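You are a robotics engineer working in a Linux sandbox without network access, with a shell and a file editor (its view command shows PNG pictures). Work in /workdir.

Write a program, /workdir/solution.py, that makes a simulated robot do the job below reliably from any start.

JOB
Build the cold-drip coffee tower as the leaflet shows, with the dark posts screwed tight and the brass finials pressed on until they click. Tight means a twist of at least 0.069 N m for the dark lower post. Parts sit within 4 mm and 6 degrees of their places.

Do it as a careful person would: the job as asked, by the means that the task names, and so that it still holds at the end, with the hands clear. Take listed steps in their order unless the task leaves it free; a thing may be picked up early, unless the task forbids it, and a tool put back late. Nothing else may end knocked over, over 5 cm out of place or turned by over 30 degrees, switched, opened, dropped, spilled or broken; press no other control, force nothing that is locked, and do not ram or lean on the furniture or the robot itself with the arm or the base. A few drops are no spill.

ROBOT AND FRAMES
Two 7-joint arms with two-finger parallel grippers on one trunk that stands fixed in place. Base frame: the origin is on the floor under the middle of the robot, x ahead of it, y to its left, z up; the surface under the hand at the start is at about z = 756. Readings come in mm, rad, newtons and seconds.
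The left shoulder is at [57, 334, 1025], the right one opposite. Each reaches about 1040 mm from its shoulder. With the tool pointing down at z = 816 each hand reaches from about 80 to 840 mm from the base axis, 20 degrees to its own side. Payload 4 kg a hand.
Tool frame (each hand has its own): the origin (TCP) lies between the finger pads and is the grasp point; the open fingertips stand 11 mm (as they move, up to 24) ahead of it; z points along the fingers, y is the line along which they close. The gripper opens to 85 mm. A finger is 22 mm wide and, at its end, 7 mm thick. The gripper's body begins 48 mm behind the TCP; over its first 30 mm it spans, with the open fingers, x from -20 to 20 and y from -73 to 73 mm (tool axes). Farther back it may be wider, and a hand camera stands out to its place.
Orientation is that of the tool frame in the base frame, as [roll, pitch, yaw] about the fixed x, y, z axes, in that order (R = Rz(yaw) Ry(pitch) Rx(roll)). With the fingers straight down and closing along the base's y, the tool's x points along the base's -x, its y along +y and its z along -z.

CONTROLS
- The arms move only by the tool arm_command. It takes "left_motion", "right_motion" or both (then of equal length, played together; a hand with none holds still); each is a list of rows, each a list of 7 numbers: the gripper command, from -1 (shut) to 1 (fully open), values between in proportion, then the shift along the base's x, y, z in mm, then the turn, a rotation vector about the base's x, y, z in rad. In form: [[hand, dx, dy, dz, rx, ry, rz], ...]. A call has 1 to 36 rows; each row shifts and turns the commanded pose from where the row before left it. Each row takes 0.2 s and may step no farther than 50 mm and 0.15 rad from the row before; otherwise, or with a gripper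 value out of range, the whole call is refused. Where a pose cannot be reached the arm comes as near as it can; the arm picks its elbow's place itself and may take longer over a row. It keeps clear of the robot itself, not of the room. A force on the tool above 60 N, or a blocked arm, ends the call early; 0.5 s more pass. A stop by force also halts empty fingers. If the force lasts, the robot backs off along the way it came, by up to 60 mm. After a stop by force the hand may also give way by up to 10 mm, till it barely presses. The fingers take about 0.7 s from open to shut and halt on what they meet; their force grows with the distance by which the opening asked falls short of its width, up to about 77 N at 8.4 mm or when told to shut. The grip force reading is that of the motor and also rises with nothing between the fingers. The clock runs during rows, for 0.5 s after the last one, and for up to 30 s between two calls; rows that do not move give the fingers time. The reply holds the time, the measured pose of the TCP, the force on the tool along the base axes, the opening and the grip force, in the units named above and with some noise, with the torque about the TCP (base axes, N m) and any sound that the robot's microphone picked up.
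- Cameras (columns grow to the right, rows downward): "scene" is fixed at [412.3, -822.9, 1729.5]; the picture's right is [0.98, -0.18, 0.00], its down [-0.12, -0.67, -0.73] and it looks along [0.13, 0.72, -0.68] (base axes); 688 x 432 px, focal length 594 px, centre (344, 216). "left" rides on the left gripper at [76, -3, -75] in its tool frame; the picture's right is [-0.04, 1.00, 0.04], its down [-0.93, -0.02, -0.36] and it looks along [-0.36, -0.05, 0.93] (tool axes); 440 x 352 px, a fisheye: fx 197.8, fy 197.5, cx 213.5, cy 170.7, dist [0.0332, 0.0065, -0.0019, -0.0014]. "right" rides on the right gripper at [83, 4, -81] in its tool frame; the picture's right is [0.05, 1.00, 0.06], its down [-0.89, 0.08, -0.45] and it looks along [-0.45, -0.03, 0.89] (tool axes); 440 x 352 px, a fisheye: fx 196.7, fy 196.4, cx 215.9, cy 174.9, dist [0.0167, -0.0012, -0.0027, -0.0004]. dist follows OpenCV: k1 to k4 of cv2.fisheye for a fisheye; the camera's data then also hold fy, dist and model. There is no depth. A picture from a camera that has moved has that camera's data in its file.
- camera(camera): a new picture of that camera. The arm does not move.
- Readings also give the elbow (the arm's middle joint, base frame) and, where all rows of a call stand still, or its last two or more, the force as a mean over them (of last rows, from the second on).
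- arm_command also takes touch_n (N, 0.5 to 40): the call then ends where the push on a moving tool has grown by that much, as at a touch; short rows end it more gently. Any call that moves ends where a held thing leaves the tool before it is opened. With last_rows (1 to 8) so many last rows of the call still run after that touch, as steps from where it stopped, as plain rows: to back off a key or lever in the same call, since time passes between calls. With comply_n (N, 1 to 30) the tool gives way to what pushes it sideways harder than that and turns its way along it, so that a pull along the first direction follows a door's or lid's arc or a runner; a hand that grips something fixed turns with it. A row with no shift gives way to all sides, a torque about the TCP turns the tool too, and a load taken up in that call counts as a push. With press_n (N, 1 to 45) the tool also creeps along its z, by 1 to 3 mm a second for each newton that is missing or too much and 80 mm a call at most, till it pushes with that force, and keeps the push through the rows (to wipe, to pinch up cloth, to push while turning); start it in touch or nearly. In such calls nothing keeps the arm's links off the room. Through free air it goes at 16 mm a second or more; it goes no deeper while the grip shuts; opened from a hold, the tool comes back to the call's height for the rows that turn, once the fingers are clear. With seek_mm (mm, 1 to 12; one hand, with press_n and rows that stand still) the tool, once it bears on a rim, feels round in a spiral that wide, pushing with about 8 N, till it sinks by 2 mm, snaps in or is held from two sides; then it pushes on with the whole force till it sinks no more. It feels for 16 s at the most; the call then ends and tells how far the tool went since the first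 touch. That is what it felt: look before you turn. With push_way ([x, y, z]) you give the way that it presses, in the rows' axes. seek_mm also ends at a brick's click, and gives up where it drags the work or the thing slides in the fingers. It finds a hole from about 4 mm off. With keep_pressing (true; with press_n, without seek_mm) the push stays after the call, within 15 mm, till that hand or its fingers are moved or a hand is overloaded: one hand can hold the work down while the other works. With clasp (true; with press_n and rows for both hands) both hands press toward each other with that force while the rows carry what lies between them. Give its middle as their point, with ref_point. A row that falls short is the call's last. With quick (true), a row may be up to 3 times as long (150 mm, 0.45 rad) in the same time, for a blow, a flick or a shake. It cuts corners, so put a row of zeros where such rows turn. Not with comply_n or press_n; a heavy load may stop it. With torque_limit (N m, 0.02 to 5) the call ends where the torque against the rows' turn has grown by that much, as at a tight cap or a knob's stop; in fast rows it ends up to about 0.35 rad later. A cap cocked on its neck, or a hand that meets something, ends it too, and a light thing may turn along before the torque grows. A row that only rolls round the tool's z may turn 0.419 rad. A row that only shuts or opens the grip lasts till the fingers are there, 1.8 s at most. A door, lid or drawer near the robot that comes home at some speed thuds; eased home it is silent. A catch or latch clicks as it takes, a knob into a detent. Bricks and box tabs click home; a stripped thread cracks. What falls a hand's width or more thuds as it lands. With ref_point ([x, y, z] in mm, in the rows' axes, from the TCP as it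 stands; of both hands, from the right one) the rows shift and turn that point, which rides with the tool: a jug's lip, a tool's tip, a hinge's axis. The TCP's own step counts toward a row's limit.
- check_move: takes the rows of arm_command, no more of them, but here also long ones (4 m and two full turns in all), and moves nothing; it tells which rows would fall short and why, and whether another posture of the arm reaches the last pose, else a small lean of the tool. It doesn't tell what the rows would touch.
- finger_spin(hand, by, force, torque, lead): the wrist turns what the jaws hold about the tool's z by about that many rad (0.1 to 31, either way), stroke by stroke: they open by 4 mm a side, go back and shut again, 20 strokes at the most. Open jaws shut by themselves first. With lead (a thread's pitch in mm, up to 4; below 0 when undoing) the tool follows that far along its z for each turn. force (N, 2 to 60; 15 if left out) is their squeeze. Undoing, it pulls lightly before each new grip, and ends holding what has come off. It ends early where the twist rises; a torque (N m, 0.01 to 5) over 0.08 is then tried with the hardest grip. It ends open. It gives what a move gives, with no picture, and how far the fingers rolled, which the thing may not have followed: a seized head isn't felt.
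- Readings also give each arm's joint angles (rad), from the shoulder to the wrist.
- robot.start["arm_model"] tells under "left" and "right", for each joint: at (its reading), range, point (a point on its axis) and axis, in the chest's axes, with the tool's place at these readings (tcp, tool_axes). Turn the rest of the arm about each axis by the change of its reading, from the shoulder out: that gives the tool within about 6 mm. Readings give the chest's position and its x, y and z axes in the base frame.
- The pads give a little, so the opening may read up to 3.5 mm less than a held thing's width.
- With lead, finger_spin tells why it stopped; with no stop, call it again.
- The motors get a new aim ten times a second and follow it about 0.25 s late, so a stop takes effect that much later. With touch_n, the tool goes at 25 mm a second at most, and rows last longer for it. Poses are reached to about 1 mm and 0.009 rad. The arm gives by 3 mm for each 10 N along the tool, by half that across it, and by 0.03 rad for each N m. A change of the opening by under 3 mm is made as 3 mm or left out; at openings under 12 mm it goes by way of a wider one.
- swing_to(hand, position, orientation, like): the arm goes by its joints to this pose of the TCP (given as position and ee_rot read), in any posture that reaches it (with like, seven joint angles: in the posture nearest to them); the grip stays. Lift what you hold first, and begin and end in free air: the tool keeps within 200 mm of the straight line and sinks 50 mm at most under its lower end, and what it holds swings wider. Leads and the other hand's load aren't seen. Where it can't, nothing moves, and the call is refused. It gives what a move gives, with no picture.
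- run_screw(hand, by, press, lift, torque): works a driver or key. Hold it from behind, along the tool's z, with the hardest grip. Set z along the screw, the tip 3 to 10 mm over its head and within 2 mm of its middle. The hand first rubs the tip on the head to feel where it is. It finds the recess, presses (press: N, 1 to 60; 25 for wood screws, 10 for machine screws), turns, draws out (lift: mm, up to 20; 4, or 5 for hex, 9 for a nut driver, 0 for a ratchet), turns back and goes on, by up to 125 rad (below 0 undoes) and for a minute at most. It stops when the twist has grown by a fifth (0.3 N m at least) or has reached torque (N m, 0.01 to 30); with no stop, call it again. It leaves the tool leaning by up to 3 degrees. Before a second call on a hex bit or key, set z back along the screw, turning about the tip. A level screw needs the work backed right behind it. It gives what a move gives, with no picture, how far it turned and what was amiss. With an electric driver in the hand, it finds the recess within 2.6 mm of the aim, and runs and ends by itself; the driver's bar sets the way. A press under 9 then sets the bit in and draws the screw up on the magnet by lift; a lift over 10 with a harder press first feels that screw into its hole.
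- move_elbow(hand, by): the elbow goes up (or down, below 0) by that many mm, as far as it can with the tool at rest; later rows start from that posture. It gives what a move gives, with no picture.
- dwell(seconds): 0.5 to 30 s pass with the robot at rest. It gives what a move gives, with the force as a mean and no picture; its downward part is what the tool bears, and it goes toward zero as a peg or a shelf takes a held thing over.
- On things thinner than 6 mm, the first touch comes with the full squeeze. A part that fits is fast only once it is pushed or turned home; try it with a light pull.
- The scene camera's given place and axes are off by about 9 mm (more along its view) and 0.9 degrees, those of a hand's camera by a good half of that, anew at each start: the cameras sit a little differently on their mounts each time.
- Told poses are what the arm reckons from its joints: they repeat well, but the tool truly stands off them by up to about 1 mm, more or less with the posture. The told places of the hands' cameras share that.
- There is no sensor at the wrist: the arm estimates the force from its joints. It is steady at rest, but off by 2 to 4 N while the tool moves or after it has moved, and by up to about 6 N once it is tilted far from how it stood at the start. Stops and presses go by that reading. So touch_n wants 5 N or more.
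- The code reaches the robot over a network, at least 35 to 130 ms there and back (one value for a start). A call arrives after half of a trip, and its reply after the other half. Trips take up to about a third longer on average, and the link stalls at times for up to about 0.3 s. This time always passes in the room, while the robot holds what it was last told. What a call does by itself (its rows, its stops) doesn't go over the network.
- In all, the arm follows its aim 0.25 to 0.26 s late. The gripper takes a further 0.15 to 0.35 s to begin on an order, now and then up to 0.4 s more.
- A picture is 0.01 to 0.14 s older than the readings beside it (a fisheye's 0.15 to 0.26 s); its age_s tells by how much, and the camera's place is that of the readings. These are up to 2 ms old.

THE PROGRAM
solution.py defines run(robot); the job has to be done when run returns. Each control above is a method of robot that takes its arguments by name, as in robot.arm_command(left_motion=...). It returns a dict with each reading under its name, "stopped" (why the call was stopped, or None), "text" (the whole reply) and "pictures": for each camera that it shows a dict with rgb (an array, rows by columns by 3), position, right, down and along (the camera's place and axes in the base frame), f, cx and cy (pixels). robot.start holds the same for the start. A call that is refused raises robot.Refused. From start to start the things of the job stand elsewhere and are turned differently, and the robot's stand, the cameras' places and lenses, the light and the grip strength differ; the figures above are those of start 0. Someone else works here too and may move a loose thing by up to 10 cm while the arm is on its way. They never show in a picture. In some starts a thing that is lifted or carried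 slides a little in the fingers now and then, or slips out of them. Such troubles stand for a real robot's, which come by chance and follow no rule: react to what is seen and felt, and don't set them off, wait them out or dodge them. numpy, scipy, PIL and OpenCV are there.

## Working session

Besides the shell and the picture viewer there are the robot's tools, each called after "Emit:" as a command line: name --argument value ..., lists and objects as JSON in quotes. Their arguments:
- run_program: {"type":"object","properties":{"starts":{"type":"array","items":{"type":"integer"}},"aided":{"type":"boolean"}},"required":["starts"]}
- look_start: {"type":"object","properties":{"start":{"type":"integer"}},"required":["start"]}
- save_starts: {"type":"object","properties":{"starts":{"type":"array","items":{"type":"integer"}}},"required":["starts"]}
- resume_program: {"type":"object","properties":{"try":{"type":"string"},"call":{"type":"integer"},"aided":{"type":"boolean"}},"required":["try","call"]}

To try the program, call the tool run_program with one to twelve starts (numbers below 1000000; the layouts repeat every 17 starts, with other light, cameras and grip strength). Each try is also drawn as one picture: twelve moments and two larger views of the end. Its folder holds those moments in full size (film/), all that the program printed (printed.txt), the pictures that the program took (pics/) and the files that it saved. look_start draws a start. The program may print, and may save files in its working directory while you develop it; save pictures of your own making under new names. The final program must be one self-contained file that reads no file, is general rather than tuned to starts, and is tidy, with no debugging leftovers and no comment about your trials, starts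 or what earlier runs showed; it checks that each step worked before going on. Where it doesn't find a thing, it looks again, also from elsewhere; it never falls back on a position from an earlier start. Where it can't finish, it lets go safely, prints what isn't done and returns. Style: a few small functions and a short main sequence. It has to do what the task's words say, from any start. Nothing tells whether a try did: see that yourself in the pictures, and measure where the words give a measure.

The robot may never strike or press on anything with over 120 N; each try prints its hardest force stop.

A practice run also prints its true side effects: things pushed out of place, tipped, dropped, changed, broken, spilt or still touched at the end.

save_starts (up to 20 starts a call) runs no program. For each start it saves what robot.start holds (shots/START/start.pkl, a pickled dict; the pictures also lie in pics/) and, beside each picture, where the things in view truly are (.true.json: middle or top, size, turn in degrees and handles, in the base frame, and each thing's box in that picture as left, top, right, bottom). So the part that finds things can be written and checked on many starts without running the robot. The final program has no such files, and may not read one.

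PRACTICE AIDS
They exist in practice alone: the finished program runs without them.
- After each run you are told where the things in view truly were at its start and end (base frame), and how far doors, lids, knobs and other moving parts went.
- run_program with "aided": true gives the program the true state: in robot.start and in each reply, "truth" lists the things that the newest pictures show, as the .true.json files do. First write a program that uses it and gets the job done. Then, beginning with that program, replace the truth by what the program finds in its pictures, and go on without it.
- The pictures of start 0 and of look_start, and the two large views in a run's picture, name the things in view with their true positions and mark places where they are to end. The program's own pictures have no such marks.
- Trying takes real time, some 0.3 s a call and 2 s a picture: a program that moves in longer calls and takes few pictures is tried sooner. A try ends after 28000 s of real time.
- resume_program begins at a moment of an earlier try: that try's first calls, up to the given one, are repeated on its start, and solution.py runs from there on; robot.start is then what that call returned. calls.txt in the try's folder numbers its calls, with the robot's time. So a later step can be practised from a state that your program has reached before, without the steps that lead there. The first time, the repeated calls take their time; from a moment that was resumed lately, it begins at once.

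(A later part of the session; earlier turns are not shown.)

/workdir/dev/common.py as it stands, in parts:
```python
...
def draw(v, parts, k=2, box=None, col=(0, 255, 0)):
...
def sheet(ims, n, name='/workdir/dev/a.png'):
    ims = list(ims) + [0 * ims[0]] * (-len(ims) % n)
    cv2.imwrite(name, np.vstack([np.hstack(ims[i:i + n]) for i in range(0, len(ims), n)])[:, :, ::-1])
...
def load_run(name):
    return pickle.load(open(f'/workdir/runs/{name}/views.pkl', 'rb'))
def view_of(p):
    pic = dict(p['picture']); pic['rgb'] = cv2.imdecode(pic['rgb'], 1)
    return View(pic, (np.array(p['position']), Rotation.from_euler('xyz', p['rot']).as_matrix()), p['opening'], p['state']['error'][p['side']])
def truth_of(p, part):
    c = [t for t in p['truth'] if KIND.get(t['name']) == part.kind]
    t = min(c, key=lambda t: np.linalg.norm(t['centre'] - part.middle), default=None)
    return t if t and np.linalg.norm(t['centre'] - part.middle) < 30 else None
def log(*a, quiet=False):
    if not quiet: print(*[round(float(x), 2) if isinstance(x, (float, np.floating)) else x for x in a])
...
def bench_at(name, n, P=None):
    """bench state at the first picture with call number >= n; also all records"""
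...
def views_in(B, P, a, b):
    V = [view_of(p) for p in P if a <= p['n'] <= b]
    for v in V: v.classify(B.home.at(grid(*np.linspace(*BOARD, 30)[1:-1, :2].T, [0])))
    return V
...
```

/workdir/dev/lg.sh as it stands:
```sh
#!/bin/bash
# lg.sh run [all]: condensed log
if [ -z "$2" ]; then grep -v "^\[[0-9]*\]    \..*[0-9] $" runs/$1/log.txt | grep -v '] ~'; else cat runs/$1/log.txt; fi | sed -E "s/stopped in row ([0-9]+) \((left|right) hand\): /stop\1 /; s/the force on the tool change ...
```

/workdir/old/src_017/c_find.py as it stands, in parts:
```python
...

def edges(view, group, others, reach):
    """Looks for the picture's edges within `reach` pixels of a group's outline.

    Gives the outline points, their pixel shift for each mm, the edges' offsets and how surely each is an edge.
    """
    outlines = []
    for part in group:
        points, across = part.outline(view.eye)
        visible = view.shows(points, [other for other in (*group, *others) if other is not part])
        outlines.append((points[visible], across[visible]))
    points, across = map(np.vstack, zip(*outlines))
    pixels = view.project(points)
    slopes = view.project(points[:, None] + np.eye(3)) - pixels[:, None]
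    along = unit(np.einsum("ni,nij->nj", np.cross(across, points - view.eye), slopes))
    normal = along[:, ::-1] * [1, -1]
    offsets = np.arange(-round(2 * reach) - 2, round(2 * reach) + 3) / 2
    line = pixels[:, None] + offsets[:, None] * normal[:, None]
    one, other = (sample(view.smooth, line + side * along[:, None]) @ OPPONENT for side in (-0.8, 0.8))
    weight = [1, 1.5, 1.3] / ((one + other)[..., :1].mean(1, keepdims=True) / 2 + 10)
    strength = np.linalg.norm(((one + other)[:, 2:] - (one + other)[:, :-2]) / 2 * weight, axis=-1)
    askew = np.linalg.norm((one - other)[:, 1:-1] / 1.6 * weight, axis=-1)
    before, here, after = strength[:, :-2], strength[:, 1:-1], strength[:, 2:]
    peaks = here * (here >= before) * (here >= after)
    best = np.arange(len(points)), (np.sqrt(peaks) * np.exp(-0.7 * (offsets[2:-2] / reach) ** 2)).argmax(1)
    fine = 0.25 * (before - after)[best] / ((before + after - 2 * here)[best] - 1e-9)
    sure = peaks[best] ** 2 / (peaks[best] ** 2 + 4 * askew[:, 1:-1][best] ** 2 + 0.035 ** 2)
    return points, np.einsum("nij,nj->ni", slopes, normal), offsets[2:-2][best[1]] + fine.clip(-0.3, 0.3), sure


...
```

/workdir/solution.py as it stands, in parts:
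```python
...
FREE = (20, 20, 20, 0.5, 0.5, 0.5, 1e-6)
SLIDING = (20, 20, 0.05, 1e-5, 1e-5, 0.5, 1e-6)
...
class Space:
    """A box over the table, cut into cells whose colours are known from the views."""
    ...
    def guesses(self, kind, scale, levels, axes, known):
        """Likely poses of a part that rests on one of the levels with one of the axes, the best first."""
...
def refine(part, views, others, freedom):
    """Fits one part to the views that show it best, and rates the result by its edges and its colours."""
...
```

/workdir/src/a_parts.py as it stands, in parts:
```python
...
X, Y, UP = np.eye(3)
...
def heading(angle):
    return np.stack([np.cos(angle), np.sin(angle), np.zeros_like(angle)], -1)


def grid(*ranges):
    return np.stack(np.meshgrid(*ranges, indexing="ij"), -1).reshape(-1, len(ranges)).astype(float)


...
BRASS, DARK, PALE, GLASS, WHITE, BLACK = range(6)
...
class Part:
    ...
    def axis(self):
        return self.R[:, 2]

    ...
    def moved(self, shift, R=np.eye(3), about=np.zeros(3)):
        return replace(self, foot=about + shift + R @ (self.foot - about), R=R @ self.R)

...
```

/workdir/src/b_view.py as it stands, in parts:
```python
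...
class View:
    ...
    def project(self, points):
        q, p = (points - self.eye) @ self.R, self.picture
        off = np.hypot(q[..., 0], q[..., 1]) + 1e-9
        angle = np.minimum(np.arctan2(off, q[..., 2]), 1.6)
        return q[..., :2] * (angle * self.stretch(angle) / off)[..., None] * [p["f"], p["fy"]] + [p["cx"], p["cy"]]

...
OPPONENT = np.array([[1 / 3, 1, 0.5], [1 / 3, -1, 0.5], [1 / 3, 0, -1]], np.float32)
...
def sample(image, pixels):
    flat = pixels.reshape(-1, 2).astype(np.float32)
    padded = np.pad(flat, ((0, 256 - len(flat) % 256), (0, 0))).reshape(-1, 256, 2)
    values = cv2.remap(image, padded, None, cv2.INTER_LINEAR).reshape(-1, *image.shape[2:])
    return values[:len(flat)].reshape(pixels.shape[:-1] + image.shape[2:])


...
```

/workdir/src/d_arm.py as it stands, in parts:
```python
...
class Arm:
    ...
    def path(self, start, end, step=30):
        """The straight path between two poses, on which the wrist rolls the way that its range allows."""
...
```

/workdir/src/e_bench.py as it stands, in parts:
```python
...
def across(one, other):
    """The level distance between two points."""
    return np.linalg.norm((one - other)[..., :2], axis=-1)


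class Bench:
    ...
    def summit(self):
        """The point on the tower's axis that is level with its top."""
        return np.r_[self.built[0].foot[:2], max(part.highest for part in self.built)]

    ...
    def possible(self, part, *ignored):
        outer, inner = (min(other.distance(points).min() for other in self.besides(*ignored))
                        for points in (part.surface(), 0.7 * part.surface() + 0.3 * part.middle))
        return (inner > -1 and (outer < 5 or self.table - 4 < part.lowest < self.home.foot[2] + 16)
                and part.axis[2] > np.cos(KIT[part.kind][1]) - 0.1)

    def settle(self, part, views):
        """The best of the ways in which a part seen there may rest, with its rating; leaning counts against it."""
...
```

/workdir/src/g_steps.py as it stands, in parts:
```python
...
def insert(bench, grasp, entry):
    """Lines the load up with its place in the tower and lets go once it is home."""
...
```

```bash
cd /workdir && ls dev; ls runs/017_start7 runs/016_start9; python dev/sm.py 017 7 | cut -c1-2500; python dev/sm.py 017 6 | cut -c1-2500
```

```text
a.png
b.png
build.sh
c.png
cal0.py
cal9.pkl
cal_s0.pkl
common.py
ed.py
lg.sh
lib0.py
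mot0.py
ortho.py
prof.py
show.py
sm.py
sur.py
t.py
t2.py
t3.py
t4.py
t5.py
t6.py
t7.py
tones.pkl
wrap.py
runs/016_start9:
calls.txt
film
film.png
printed.txt
solution.py

runs/017_start7:
calls.txt
film
film.png
log.txt
pics
printed.txt
solution.py
views.pkl
## 7 q3 1.71 q7 3.0 setbacks 9 
  <carafe left 0.29 t0>|[191] seen [0.5 -0.3 0] 0.07 T?|[191] !! it is not where it was|[205] revisit carafe [0 0 0] 0 T?|[205] found carafe [512.8 259.8 796.7] 0.0 0.7 T[-0.8 0.2 -0.5]|
  <finial left 3.1 t30>|[502] seen [-0.7 0.7 -0] 0.35 T?|[507] . l 22r g12 t1505 [547.1 -32.6 1067.3] F [1.2 0.8 1.1] w 10.5 0.3 [heard: thud, stop11 the held thing left the tool|[507] !! stop11 the held thing left the tool|[521] revisit finial [0 0 0] 0 T?|[573] !! it was not found|[611] !! there is no free way for the arm|[674] !! it was not found|[715] !! there is no free way for the arm
{'seen': [0.07, 0.2, 0.55], 'load': [0.27, 0.3, 0.47], 'seat': [0.61, 0.61, 0.68], 'tower': [0.57, 0.57, 0.64], 'placed': [0.53, 0.53, 0.61]}
## 6 q3 1.36 q7 2.99 setbacks 3 
  <dark post left 0.09 t0>|[75] placed [-0.9 1.1 -3.6] [0.8 0.2] 4.46 0.45 T[-0.2 0.2 -0.1]|
  <filter right 2.17 t15>|[301] load [-0.2 0.2 1.7] [-0.1 -0.2 -1] 0.56 T[-0 -0.1 -4.1]|[304] gap [0.7 0.3 4.6]|[305] sought [1.2 -0.3 3.5]|[306] sought [1.4 -0.7 2.3]|[314] placed [3 -1 0.6] [-1 -2.1] 5.13 0.69 T[1.7 -0.3 0.3]|
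  <shelf left 0.41 t0>|[402] load [-0.6 -0 4.4] [-0.1 -0.2 -0.2] 0.49 T[1.3 0.3 -4.9]t1|[402] SLID T[1 -0.2 -0.6]t1|
  <finial left 3.24 t30>|[495] . l 22r g13 t1537 [476.4 -102.3 982.6] F [2.6 1.7 0.2] w 12.4 0.1 [heard: thud, stop5 the held thing left the tool|[495] !! stop5 the held thing left the tool|[509] revisit finial [0 0 0] 0 T?|[509] found finial [483.2 -130.5 765.3] 90.0 0.4 T[-0.2 -0.5 0.7]t90|[515] revisit finial [0.4 0.1 -0] 0.39 T[-0.3 -0.8 0.7]t90|
  <finial left 3.92 t90>|[520] load [1.3 0 -1.6] [-0 0.7 0.3] 0.36 T[0 -0 0.7]t90|[521] . l 11r g13 t1594 [482.3 -131.9 903.1] F [1.1 1.4 1.3] w 9.2 0.0 [stop10 the held thing left the tool|[521] !! stop10 the held thing left the tool|[535] revisit finial [0 0 0] 0 T?|[535] found finial [479.4 -120.9 767.4] 0.0 0.37 T[-2.4 -3.1 -1.4]t90|
  <finial left 5.3 t90>|[546] load [0.6 0.1 -0.7] [-0 0.6 0.4] 0.34 T[-0.1 -0.7 0.7]t90|
  <globe left 0.25 t15>|[580] seen [-0.2 -0.2 0] 0.07 T?|[580] !! it is not where it was|[594] revisit globe [0 0 0] 0 T?|[594] found globe [623.5 416.8 801] 0.0 0.63 T[0.5 0.2 0.3]|
  <lid right 1.49 t30>|[633] load [-1.3 0 2.5] [0 -1.4 0.1] 0.5 T[-1 -0.2 -9]|[633] SLID T[-1.1 -0.3 -6.2]|[635] gap [-0.2 0.1 6.4]|[636] sought [0.1 -0.5 6.3]|[637] sought [0.1 -1.2 6.3]|[638] sought [0.4 -1.1 6]|[640] load [-1.5 0 3.2] [0 -1.8 -0] 0.56 T[-1.2 -0.2 -5.6]|[640] SLID T[-1.4 -0.4 -2.1]|[642] gap [0.6 0 2.6]
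{'seen': [0.07, 0.24, 0.46], 'load': [0.29, 0.3, 0.43], 'seat': [0.56, 0.56, 0.66], 'tower': [0.49, 0.49, 0.57], 'placed': [0.45, 0.45, 0.55]}
```

View /workdir/runs/017_start7/film.png

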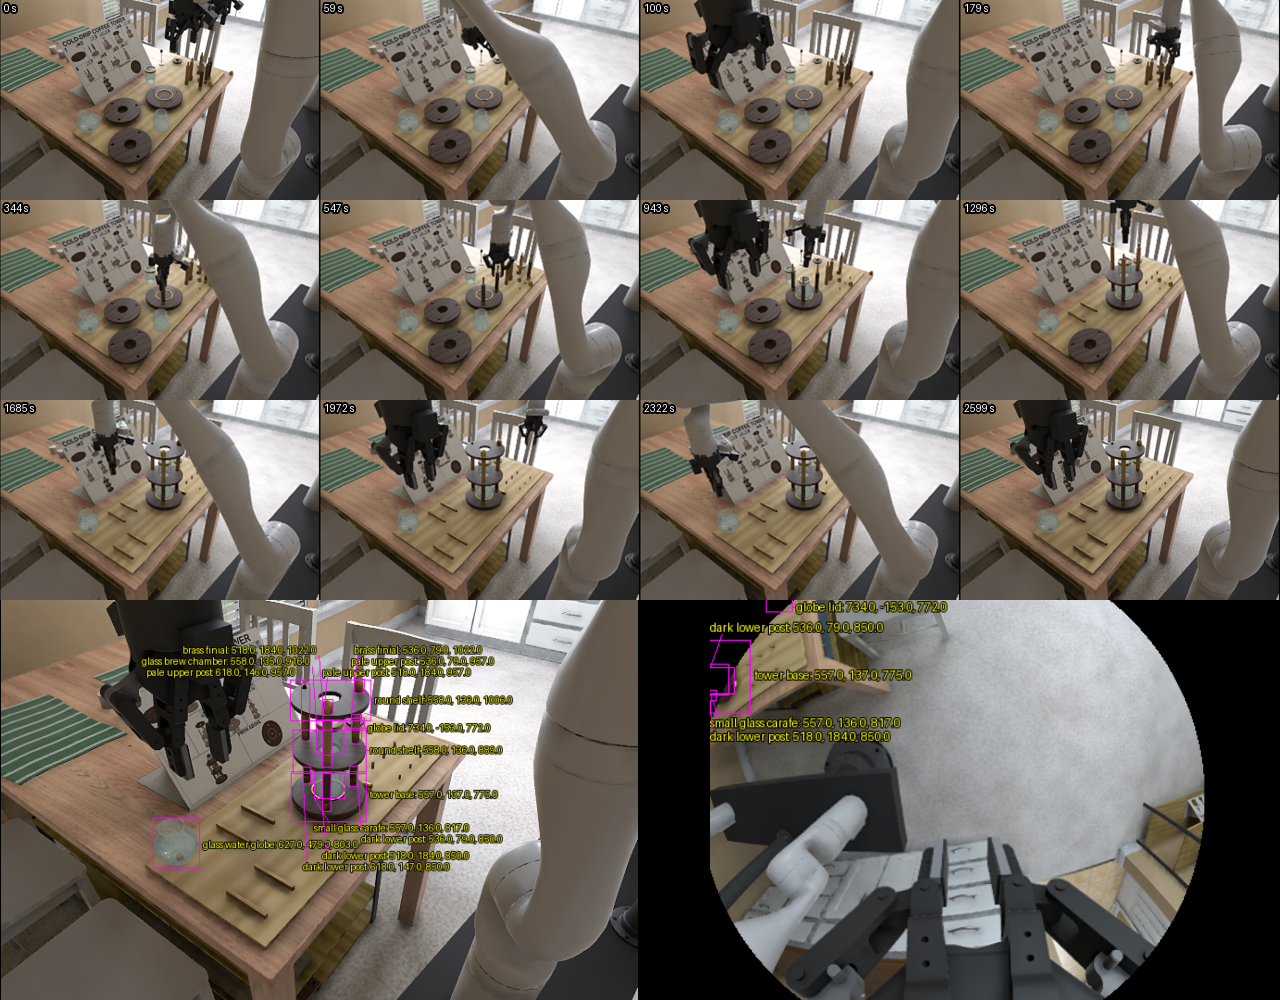

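```bash
cd /workdir && tail -30 runs/016_start9/solution.py | cut -c1-200; dev/lg.sh 017_start7 all | grep -E "^\[(49[5-9]|50[0-9])\]" | cut -c1-170; cd dev; python - <<'E'
from common import *
P=load_run('017_start7')
seen=set()
for p in P:
    for t in p['truth']:
        if 'finial' in t['name']:
            k=tuple(np.round(np.array(t['centre'])/5).astype(int))
            if k not in seen: seen.add(k); print(p['n'],t['centre'],t['tilt'])
print([ (d['foot']) for d in P[25]['state']['loose'] if d['kind']=='finial'])
E
```

```text
import numpy as np
def show(tag, r):
    T = r['truth']; b = [t for t in T if t['name'] == 'tower base'][0]
    p = min([t for t in T if t['name'] == 'dark lower post'], key=lambda t: np.hypot(*(np.array(t['centre'][:2]) - r['left_position'][:2])))
    print(tag, b['centre'][:2], b['yaw'], 'post', p['yaw'], 'q7', round(np.degrees(r['left_joint angles'][6]), 1), r['left_position'], r['left_force'], r['left_torque'][2], (r['stopped'] or '')[:30], 
def run(robot):
    show('spin', robot.finger_spin(hand='left', by=31, force=20, torque=0.035, lead=1))
    g = 9 / 42.5 - 1
    show('grip', robot.arm_command(left_motion=[[g, 0, 0, 0, 0, 0, 0]]))
    for k in range(3):
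        show('press', robot.arm_command(left_motion=[[g, 0, 0, 0, 0, 0, 0]] * 6 + [[g, 0, 0, 0, 0, 0, -0.0175]] * 30, press_n=20, torque_limit=0.15))
    show('open', robot.arm_command(left_motion=[[-0.3, 0, 0, 0, 0, 0, 0]]))
    show('grip', robot.arm_command(left_motion=[[g, 0, 0, 0, 0, 0, 0]]))
    for k in range(2):
        show('plain', robot.arm_command(left_motion=[[g, 0, 0, 0, 0, 0, -0.009]] * 20, torque_limit=0.12))
        robot.arm_command(left_motion=[[-0.3, 0, 0, 0, 0, 0, 0]]); robot.arm_command(left_motion=[[g, 0, 0, 0, 0, 0, 0]])
    for k in range(5):
        show('free', robot.arm_command(left_motion=[[g, 0, 0, 0, 0, 0, -0.0175]] * 2))
[495] . l 16r g32 t1479 [ 479.3 -177.5 946.7] F [-0.8 1.3 -0.5] w 31.9 0.0 q7 1.77 tz 0.1 
[497] . l 16r g32 t1483 [ 479.3 -177.5 946.9] F [0.4 1.4 1.1] w 31.9 0.1 q7 -0.05 tz 0.01 
[499] . l 16r g32 t1487 [ 479.1 -177.1 946.9] F [0.3 0.8 1. ] w 31.9 0.0 q7 -1.87 tz -0.03 
[500] ~ revisit finial [ 0.7 -0.3 0. ] 0.62 T?
[500] == finial left 3.1 tilt 30.0 [ 457.5 -274.4 747.3] [ 619. 146.5 1012.2]
[501] . l 33r g32 t1495 [ 459.4 -269.8 802. ] F [1. 0.5 0.5] w 31.9 0.0 q7 1.14 tz 0.1 
[502] seen [-0.7 0.7 -0. ] 0.35 T?
[503] . l 7r g32 {touch_n: 8} t1497 [ 458.1 -268.1 776. ] F [ 1.7 -0.8 0.7] w 31.9 0.1 q7 1.15 tz -0.07 
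[504] . l 1r g12 t1499 [ 458.2 -268.1 776. ] F [ 1.6 -0.7 0.7] w 19.5 71.7 q7 1.15 tz -0.07 
[505] load [-1.7 0. 2.2] [-0. -0.9 -0. ] 0.34 T?
[506] . l 12r g12 t1502 [ 458.4 -268.2 951.3] F [ 0.5 0.3 -0.1] w 19.5 71.4 q7 1.05 tz -0.03 
[507] . l 22r g12 t1505 [ 547.1 -32.6 1067.3] F [1.2 0.8 1.1] w 10.5 0.3 q7 0.92 tz -0.24 [heard: thud, stop11 the held thing left the tool; the commanded pose is now the
[507] SETBACK stop11 the held thing left the tool; the commanded pose is now the measured one
[508] . l 1r g32 t1506 [ 547.1 -32.4 1067.3] F [1.2 0.2 1.3] w 32.3 0.1 q7 0.92 tz -0.33 
[509] . l 7r g32 t1508 [ 546.8 -32.6 1107.6] F [ 2. -0.1 0.3] w 32.3 0.2 q7 0.88 tz -0.12 
8 [469.0, -99.0, 770.0] 0
8 [529.0, -89.0, 770.0] 0
448 [520.0, 185.0, 1045.0] 0
454 [518.0, 184.0, 1022.0] 0
478 [536.0, 79.0, 1045.0] 0
484 [536.0, 79.0, 1022.0] 0
[array([ 456.79, -274.06,  747.3 ]), array([469.62, -99.61, 758.49]), array([529.84, -89.49, 758.49])]
```

```bash
cd /workdir/dev && python - <<'E'
from common import *
ims=[]
for name,ns in (('017_start7',[505]),('017_start16',[427,430]),('017_start6',[493,520,546])):
    for p in load_run(name):
        if p['n'] in ns:
            v=view_of(p); L=Part(**p['state']['load'][p['side']]); q=L.moved(*v.tool)
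            print(name,p['n'],L.foot,L.axis,L.scale,p['opening'])
            ims.append(draw(v,[],6,(q.middle,190)))
sheet(ims,3)
E
grep -h cpu ../runs/017_*/log.txt
```

```text
017_start7 505 [-9.44  0.02 27.68] [ 0.5  -0.   -0.87] 0.9884942709539117 19.5
017_start16 427 [13.2   0.01 22.48] [-1.  0. -0.] 1.0019946399656154 19.7
017_start16 430 [13.2   0.01 22.48] [-1.  0. -0.] 1.0019946399656154 19.7
017_start6 493 [-8.68 -0.18 27.98] [ 0.5   0.01 -0.87] 1.0167816749178873 20.1
017_start6 520 [13.81 -0.02 19.01] [-1.  0.  0.] 1.0167816744969753 20.1
017_start6 546 [13.57 -0.06 20.67] [-1.  0.  0.] 1.0167816744306344 20.1
[358] cpu 137.31
[575] cpu 151.28
[1194] cpu 1173.09
[373] cpu 103.59
[739] cpu 182.74
[601] cpu 170.3
[586] cpu 151.52
[602] cpu 135.72
[584] cpu 205.33
[654] cpu 179.43
[888] cpu 480.78
[529] cpu 621.67
```

View /workdir/dev/a.png

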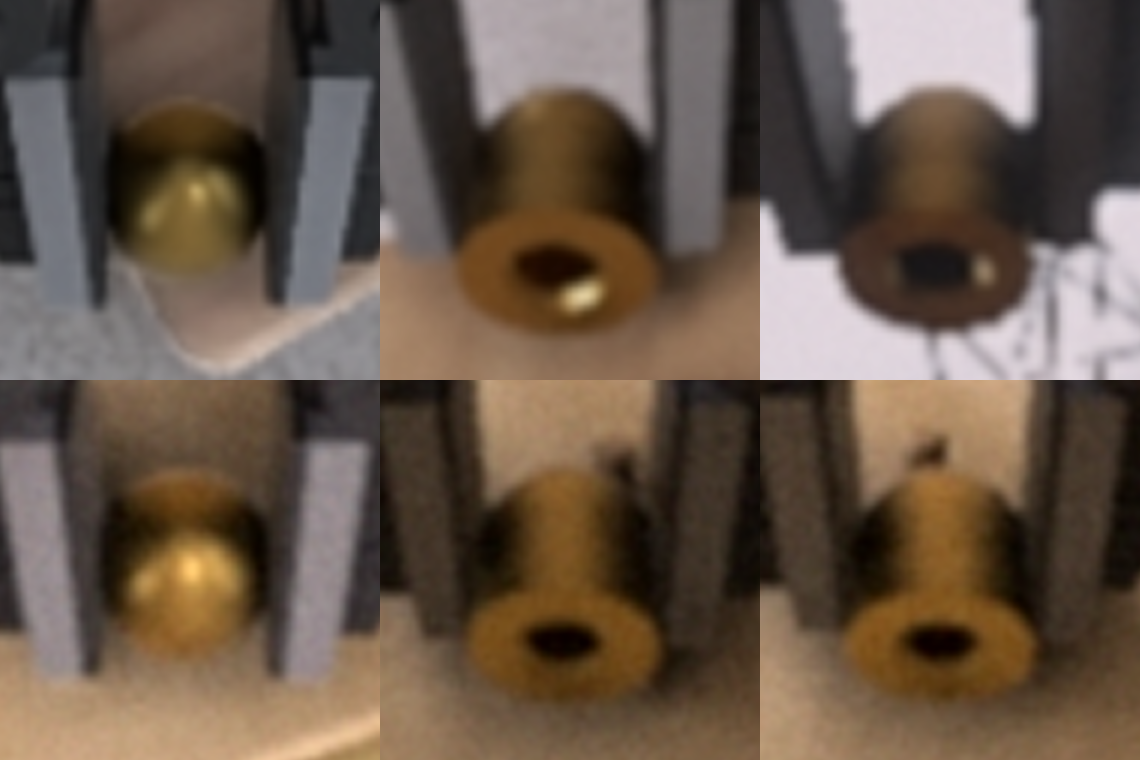

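```bash
cd /workdir/dev && python - <<'E'
from common import *
P=[p for p in load_run('017_start7') if 507<p['n']<575]
print([(p['n'],np.round(p['position']).tolist()) for p in P[1::3]])
sheet([draw(view_of(p),[],1) for p in P[1::3][:9]],3)
E
```

```text
[(513, [558.0, 136.0, 1080.0]), (519, [527.0, -17.0, 1102.0]), (525, [522.0, -9.0, 1017.0]), (532, [548.0, -166.0, 948.0]), (539, [702.0, 34.0, 947.0]), (546, [728.0, -139.0, 947.0]), (553, [475.0, 274.0, 991.0]), (559, [679.0, 307.0, 947.0]), (565, [448.0, 442.0, 947.0]), (571, [652.0, 475.0, 947.0])]
```

View /workdir/dev/a.png

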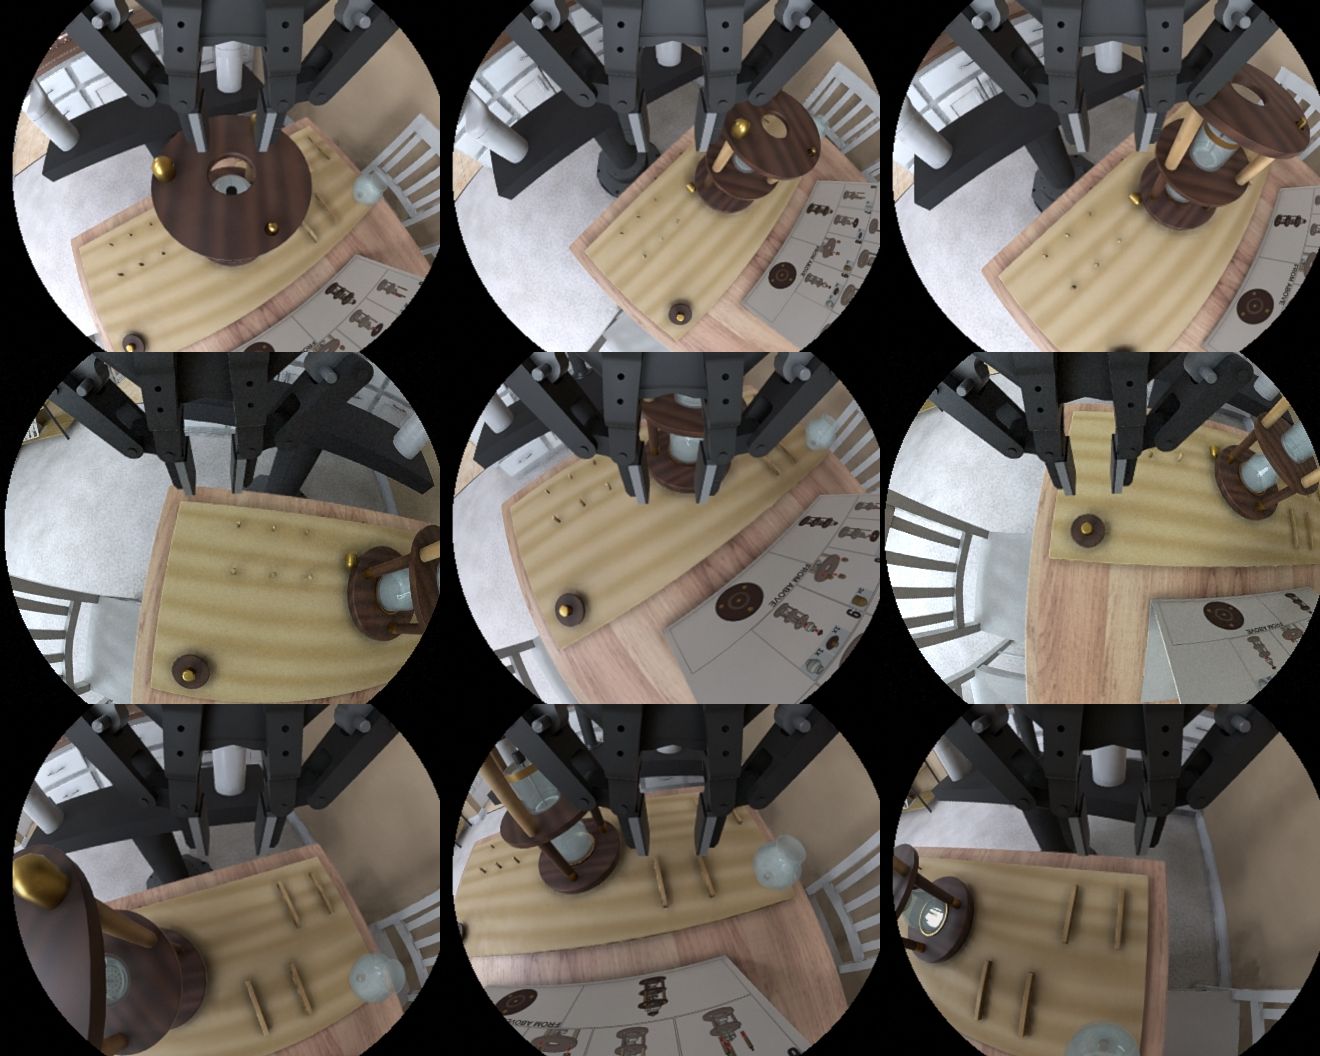

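```bash
cd /workdir/dev && cat > t8.py <<'E'
from common import *
B,P=bench_at('017_start7',530)
ims=[]
for a in (519,525,532):
    V=views_in(B,P,a-2,a+2); c=np.array([530,0,760.])
    sp=Space(V,[*c[:2]-170,B.table-2],[*c[:2]+170,B.summit[2]+125])
    z = np.arange(1, np.cos(1.9), -1 / 120); ax=heading(2.4 * np.arange(len(z))) * np.sqrt(1 - z * z)[:, None] + np.outer(z, UP)
    print(a); best=None
    for axes,fr in ((UP[None],SLIDING),(ax,FREE)):
        G=list(itertools.islice(sp.guesses('finial',B.home.scale,B.levels,axes,B.fixed[1:]+B.parts),16))
        for k,g in enumerate(G):
            if across(g.middle,np.array([550,42,0]))<30:
                p,s=refine(g,V,B.parts,fr); q,s2=B.settle(p,V)
                print(' ',k,p.middle,p.axis,round(s,2),B.possible(p),'->',q.middle,q.axis,round(s2,2))
                if not best or s2>best[1]: best=q,s2
    ims+=[draw(v,[best[0]] if best else [],6,(best[0].middle if best else np.array([550,42,768.]),110)) for v in V]
sheet(ims,6)
E
python t8.py
```

```text
519
  5 [521.86  53.78 904.77] [ 0. -0.  1.] 0.18 True -> [521.91  53.79 904.77] [ 0. -0.  1.] 0.18
525
532
  11 [553.82  18.94 904.77] [-0. -0.  1.] 0.12 False -> [553.82  18.94 904.77] [-0. -0.  1.] 0
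  11 [535.46  69.18 790.31] [ 0.3  -0.45  0.84] 0.25 False -> [535.46  69.18 790.31] [ 0.3  -0.45  0.84] 0
  15 [534.51  64.01 791.78] [0.2  0.98 0.09] 0.25 False -> [534.73  65.35 790.4 ] [-0. -0.  1.] 0.2
```

View /workdir/dev/a.png

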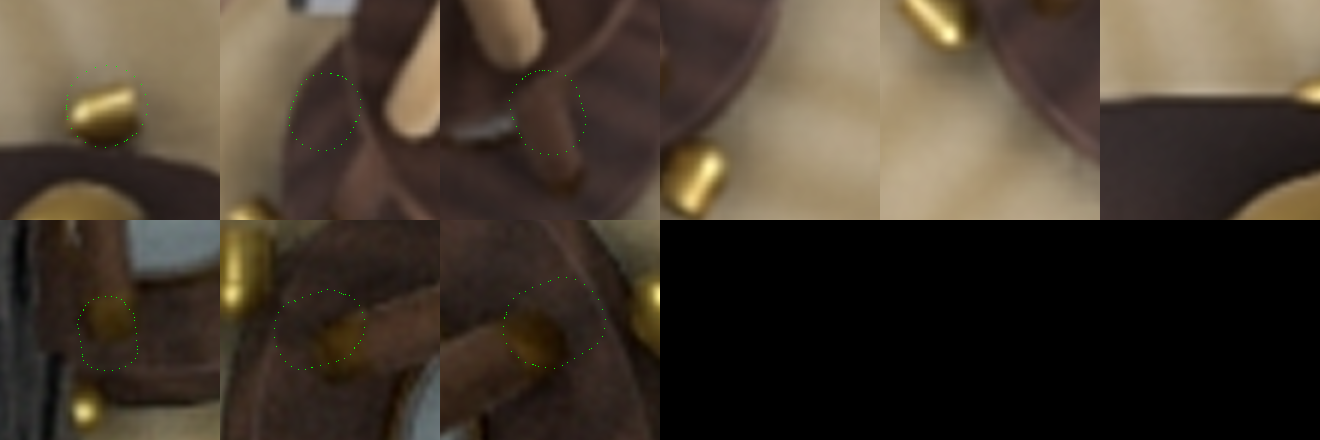

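```bash
cd /workdir/dev && sed -i 's/np.array(\[550,42,0\]))<30/np.array([515,48,0]))<22 and g.middle[2]<800/; s/550,42,768/515,48,768/' t8.py && python t8.py
```

```text
519
  0 [517.36  52.61 769.96] [-0. -0.  1.] 0.24 True -> [519.01  52.86 767.89] [1.   0.01 0.  ] 0.31
  1 [517.29  49.56 790.4 ] [-0. -0.  1.] 0.19 True -> [517.25  50.21 781.13] [-0. -0.  1.] 0.26
  2 [517.41  50.5  758.79] [ 0. -0.  1.] 0.19 True -> [519.05  52.84 767.89] [ 1.   -0.02  0.  ] 0.31
  0 [514.84  52.34 771.85] [-0.41  0.02  0.91] 0.3 True -> [519.04  52.88 767.89] [1. 0. 0.] 0.3
  1 [518.32  51.72 773.22] [ 0.39 -0.22  0.89] 0.34 True -> [519.    52.89 767.89] [1.   0.01 0.  ] 0.3
  2 [518.75  52.26 771.05] [ 0.43 -0.21  0.88] 0.35 True -> [519.08  52.91 767.89] [1.   0.01 0.  ] 0.3
  3 [514.89  52.37 770.88] [-0.31  0.05  0.95] 0.3 True -> [519.04  52.89 767.89] [1.   0.02 0.  ] 0.3
  4 [518.84  52.08 771.78] [ 0.47 -0.19  0.86] 0.35 True -> [518.94  52.81 767.89] [ 1.   -0.07  0.  ] 0.31
  5 [518.9   52.02 772.11] [ 0.46 -0.19  0.87] 0.35 True -> [518.93  52.76 767.89] [ 1.   -0.09  0.  ] 0.32
  6 [514.55  52.23 767.53] [-0.41  0.05  0.91] 0.28 True -> [518.85  52.73 767.89] [ 1.   -0.08  0.  ] 0.31
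  9 [514.23  52.14 772.24] [-0.8  -0.16  0.57] 0.32 True -> [514.57  52.67 767.89] [-1.   -0.08 -0.  ] 0.29
  10 [518.46  51.5  774.39] [ 0.53 -0.11  0.84] 0.34 True -> [519.03  52.87 767.89] [ 1.   -0.01  0.  ] 0.32
  11 [515.28  40.18 773.39] [-0.75 -0.06  0.65] 0.3 True -> [514.97  41.05 767.89] [-1.    0.07 -0.  ] 0.25
  12 [518.62  51.76 773.49] [ 0.59 -0.11  0.8 ] 0.35 True -> [518.99  52.77 767.89] [ 1.   -0.04  0.  ] 0.31
  15 [519.1   52.31 771.53] [ 0.96 -0.06  0.27] 0.32 True -> [519.05  52.9  767.89] [ 1. -0.  0.] 0.3
525
  0 [516.95  47.38 769.96] [-0. -0.  1.] 0.17 True -> [518.4   53.15 767.89] [ 0.99 -0.13 -0.  ] 0.28
  1 [517.06  48.26 781.13] [-0. -0.  1.] 0.17 True -> [518.32  53.26 767.89] [ 0.99 -0.12 -0.  ] 0.26
  2 [514.69  52.45 758.79] [-0. -0.  1.] 0.17 True -> [518.27  53.21 767.89] [ 0.99 -0.11 -0.  ] 0.28
  0 [514.61  53.18 769.91] [-0.39 -0.34  0.86] 0.31 True -> [518.33  53.23 767.89] [ 0.99 -0.12 -0.  ] 0.27
  2 [516.1   47.84 773.92] [-0.16 -0.3   0.94] 0.24 True -> [518.4   53.23 767.89] [ 0.99 -0.12 -0.  ] 0.3
  4 [516.01  48.35 772.57] [-0.1  -0.33  0.94] 0.21 True -> [518.29  53.31 767.89] [ 0.99 -0.11 -0.  ] 0.28
  6 [512.3   52.26 756.17] [ 0.28 -0.33  0.9 ] 0.24 True -> [514.06  54.32 756.71] [ 0.12 -0.99  0.  ] 0.24
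  7 [516.27  47.93 774.05] [-0.14 -0.3   0.94] 0.22 True -> [518.39  53.17 767.89] [ 0.99 -0.12 -0.  ] 0.28
  8 [514.13  53.19 769.78] [-0.61 -0.3   0.73] 0.35 True -> [518.71  53.72 767.89] [ 1.   -0.03 -0.  ] 0.29
  9 [514.47  53.23 769.95] [-0.35 -0.35  0.87] 0.31 True -> [518.33  53.32 767.89] [ 0.99 -0.1  -0.  ] 0.29
  11 [512.92  52.13 760.15] [-0.17 -0.24  0.96] 0.28 True -> [518.25  53.4  767.89] [ 1.   -0.08 -0.  ] 0.3
  13 [515.7   51.   777.35] [-0.5  -0.29  0.82] 0.25 True -> [518.37  53.25 767.89] [ 0.99 -0.12 -0.  ] 0.3
532
  0 [516.26  48.44 769.96] [-0. -0.  1.] 0.3 True -> [516.23  48.48 769.96] [-0. -0.  1.] 0.31
  1 [521.69  34.01 790.4 ] [ 0. -0.  1.] 0.15 False -> [518.48  33.6  779.05] [1.   0.09 0.  ] 0.22
  2 [517.33  55.72 758.79] [ 0. -0.  1.] 0.2 True -> [516.96  51.26 767.88] [ 0.95  0.31 -0.  ] 0.28
  3 [519.48  41.45 781.13] [-0. -0.  1.] 0.21 True -> [516.07  46.88 774.03] [-0.01 -0.51  0.86] 0.27
  0 [522.41  37.66 785.13] [ 0.36 -0.61  0.7 ] 0.31 True -> [521.22  40.51 767.88] [ 0.99  0.12 -0.  ] 0.24
  1 [516.02  47.94 771.67] [-0.02 -0.55  0.83] 0.41 True -> [516.28  48.41 769.96] [-0. -0.  1.] 0.32
  2 [516.62  52.31 773.46] [-0.63 -0.5   0.6 ] 0.24 True -> [515.78  51.16 767.89] [-0.14 -0.99 -0.  ] 0.32
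  3 [516.05  48.44 770.61] [-0.09 -0.59  0.8 ] 0.38 True -> [515.75  51.14 767.89] [-0.13 -0.99  0.  ] 0.31
  4 [522.36  37.77 784.89] [ 0.37 -0.62  0.7 ] 0.3 True -> [521.35  40.56 767.88] [ 0.99  0.12 -0.  ] 0.24
  5 [516.06  47.42 772.66] [-0.01 -0.53  0.85] 0.39 True -> [515.82  51.27 767.89] [-0.05 -1.   -0.  ] 0.31
  6 [513.89  40.93 787.4 ] [ 0.39 -0.87  0.3 ] 0.21 False -> [515.38  41.6  781.13] [-0. -0.  1.] 0.23
  7 [516.09  48.05 770.  ] [-0.24  0.11  0.96] 0.31 True -> [516.25  48.43 769.96] [-0. -0.  1.] 0.31
  9 [517.26  47.77 771.69] [-0.9   0.14  0.42] 0.27 True -> [515.77  51.16 767.89] [-0.14 -0.99  0.  ] 0.31
  10 [517.67  61.96 748.1 ] [-0.3  -0.48  0.82] 0.26 True -> [520.08  63.12 756.71] [ 0.99 -0.1  -0.  ] 0.27
  13 [516.77  47.09 773.93] [ 0.1  -0.49  0.86] 0.4 True -> [516.22  48.4  769.96] [-0. -0.  1.] 0.31
  14 [516.61  51.2  767.59] [ 0.56 -0.36  0.75] 0.39 True -> [515.85  51.42 767.89] [ 0.04 -1.    0.  ] 0.31
```

View /workdir/dev/a.png

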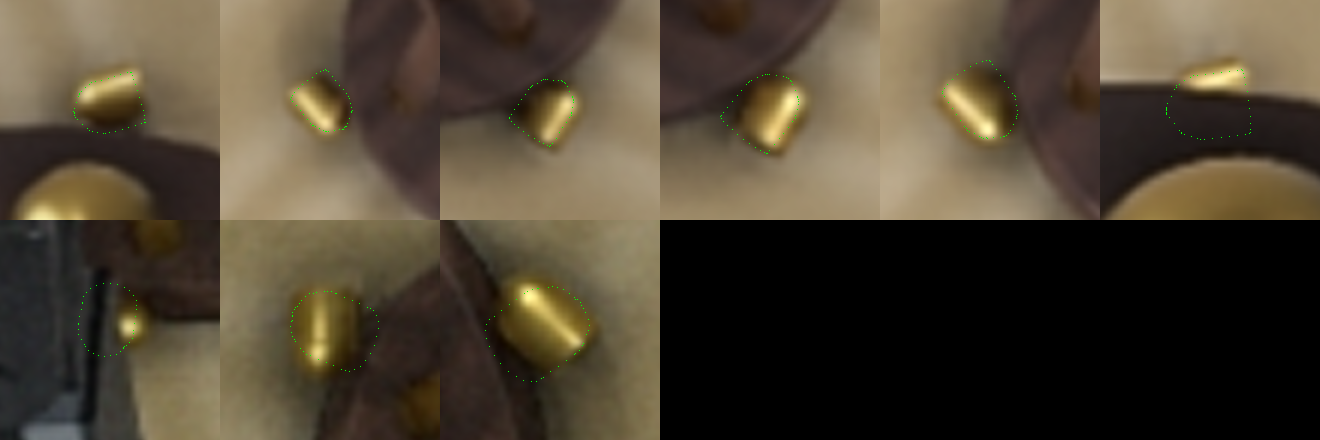

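```bash
cd /workdir/dev && cat > t8.py <<'E'
from common import *
cols=[]
for name,ns,c in (('017_start7',[519,523,532,534],[517.5,49,768]),('017_start6',[513,515],[483,-131,766]),('017_start16',[420,422],None),('017_start8',[423,425,427],None)):
    B,P=bench_at(name,ns[0])
    if c is None: c=[p for p in B.loose if p.kind=='finial' and not p.upright][0].middle
    c=np.array(c,float)
    for n in ns:
        v=views_in(B,P,n-1,n)[0]; u=v.project(c)
        px=u+grid(np.arange(-60,60)/4,np.arange(-60,60)/4)[:,::-1].reshape(120,120,2)
        tone=np.log(v.smooth)@OPPONENT
        g=lambda a:np.dstack([np.clip(a*255,0,255).astype(np.uint8)]*3)
        cols.append(np.vstack([sample(v.picture['rgb'],px),g(sample(tone,px)[...,2]*0.8),g(sample(v.likeness,px)[...,BRASS])]))
cv2.imwrite('a.png',np.hstack(cols)[:,:,::-1])
E
python t8.py
```

```text
(no output)
```

View /workdir/dev/a.png

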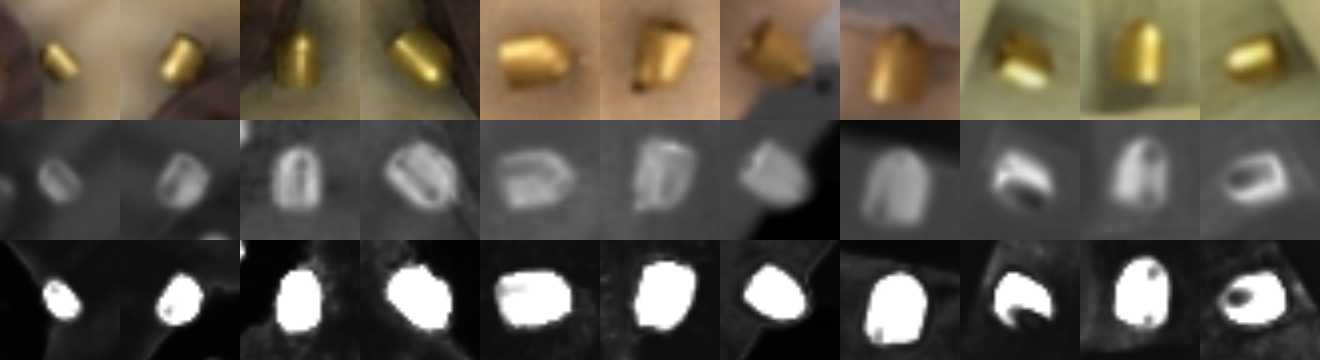

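```bash
cd /workdir/dev && python - <<'E'
import sys; sys.path.insert(0,'/workdir/dev'); from ed import *
sub('c_find.py','''    one, other = (sample(view.smooth, line + side * along[:, None]) @ OPPONENT for side in (-0.8, 0.8))
    weight = [1, 1.5, 1.3] / ((one + other)[..., :1].mean(1, keepdims=True) / 2 + 10)
''','''    colours = sample(view.smooth, np.array([line - 0.8 * along[:, None], line + 0.8 * along[:, None]]))
    one, other = colours @ OPPONENT
    weight = [1, 1.5, 1.3] / ((one + other)[..., :1].mean(1, keepdims=True) / 2 + 10)
    if group[0].kind == "finial" and WF:  # its glints outshine its outline, which shows in hue alone
        (one, other), weight = np.log(colours + 1) @ OPPONENT, WF
''')
sub('c_find.py','def edges(','WF = [0.15, 0, 2.5]\ndef edges(')
E
cat > t8.py <<'E'
from common import *
import os
if not os.path.exists('fin.pkl'):
    D=[]
    for d in sorted(glob.glob('../runs/01[57]_start*')):
        name=d.split('/')[-1]; P=load_run(name); used=set()
        for l in open(d+'/log.txt'):
            m=re.match(r'\[(\d+)\].*(revisit|found) finial',l)
            if m and int(m[1])>56 and int(m[1]) not in used:
                n=int(m[1]); used.add(n); B,_=bench_at(name,n,P); p=[q for q in P if q['n']==n][0]
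                B2,_=bench_at(name,n+1,P) if P[-1]['n']>n else (B,0)
                for f in B2.loose:
                    if f.kind=='finial' and across(f.middle,np.array(p['position']))<130:
                        t=next(filter(None,(truth_of(q,f) for q in P if abs(q['n']-n)<7)),None)
                        if t and (t['tilt']>5 or sum(x[0]==name and x[3]<5 for x in D)<3): D.append((name,n,np.array(t['centre']),t['tilt'],f.axis,t))
    D+=[('017_start7',n,np.array([517.5,49,768]),90,X,None) for n in (521,527,534)]
    pickle.dump(D,open('fin.pkl','wb'))
D=pickle.load(open('fin.pkl','rb'))
W=[eval(a) for a in sys.argv[1:]]; res=[[] for w in W]; rng=np.random.default_rng(0); last=None
for name,n,c,tilt,ax,t in D:
    if name!=last: P=load_run(name); last=name
    B,_=bench_at(name,n,P); V=views_in(B,P,n-4,n)
    B.loose=[p for p in B.loose if p.kind!='finial' or across(p.middle,c)>15]
    g=Part('finial',c-11*UP+rng.normal(size=3)*[2,2,0],np.eye(3),B.home.scale); row=[]
    for k,WF in enumerate(W):
        q,s=B.settle(g,V); res[k].append((tilt>5,across(q.middle,c),s,q.upright==(tilt<5)))
        row.append(f"{across(q.middle,c):.1f} {s:.2f} "+('UP' if q.upright else f"{np.degrees(np.arctan2(q.axis[1],q.axis[0])):.0f}/{q.axis[2]:.1f}"))
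    if tilt>5 or not all(r[-1][3] for r in res): print(name[4:],n,tilt,' | '.join(row))
for w,r in zip(W,res):
    r=np.array(r); u=r[r[:,0]==0]; print(w,len(u),'err',np.percentile(u[:,1],[50,90,100]),'score',np.percentile(u[:,2],[0,10,50]),u[:,3].mean())
E
time python t8.py None "[0.15,0,2.5]" "[0.4,1,2]" "[0,0,3]"
```

```text
start16 100 94 0.4 0.55 168/0.0 | 0.4 0.55 168/0.0 | 0.4 0.55 168/0.0 | 0.4 0.55 168/0.0
start16 144 94 0.3 0.52 174/0.0 | 0.3 0.52 174/0.0 | 0.3 0.52 174/0.0 | 0.3 0.52 174/0.0
start16 422 94 1.1 0.51 166/0.0 | 1.1 0.51 166/0.0 | 1.1 0.51 166/0.0 | 1.1 0.51 166/0.0
start6 509 90 0.6 0.54 -132/-0.0 | 0.6 0.54 -132/-0.0 | 0.6 0.54 -132/-0.0 | 0.6 0.54 -132/-0.0
start6 515 90 0.5 0.58 -131/-0.0 | 0.5 0.58 -131/-0.0 | 0.5 0.58 -131/-0.0 | 0.5 0.58 -131/-0.0
start6 535 90 1.1 0.61 -125/-0.0 | 1.1 0.61 -125/-0.0 | 1.1 0.61 -125/-0.0 | 1.1 0.61 -125/-0.0
start6 541 90 1.0 0.57 -126/-0.0 | 1.0 0.57 -126/-0.0 | 1.0 0.57 -126/-0.0 | 1.0 0.57 -126/-0.0
start8 101 0 3.4 0.27 158/0.7 | 3.4 0.27 158/0.7 | 3.4 0.27 158/0.7 | 3.4 0.27 158/0.7
start7 521 90 2.7 0.57 -2/0.0 | 2.7 0.57 -2/0.0 | 2.7 0.57 -2/0.0 | 2.7 0.57 -2/0.0
start7 527 90 2.5 0.53 -3/-0.0 | 2.5 0.53 -3/-0.0 | 2.5 0.53 -3/-0.0 | 2.5 0.53 -3/-0.0
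start7 534 90 2.9 0.53 -0/-0.0 | 2.9 0.53 -0/-0.0 | 2.9 0.53 -0/-0.0 | 2.9 0.53 -0/-0.0
None 42 err [1.08 1.99 3.39] score [0.27 0.53 0.61] 0.9761904761904762
[0.15, 0, 2.5] 42 err [1.08 1.99 3.39] score [0.27 0.53 0.61] 0.9761904761904762
[0.4, 1, 2] 42 err [1.08 1.99 3.39] score [0.27 0.53 0.61] 0.9761904761904762
[0, 0, 3] 42 err [1.08 1.99 3.39] score [0.27 0.53 0.61] 0.9761904761904762
real	3m9.233s
user	3m7.956s
sys	0m0.651s
```

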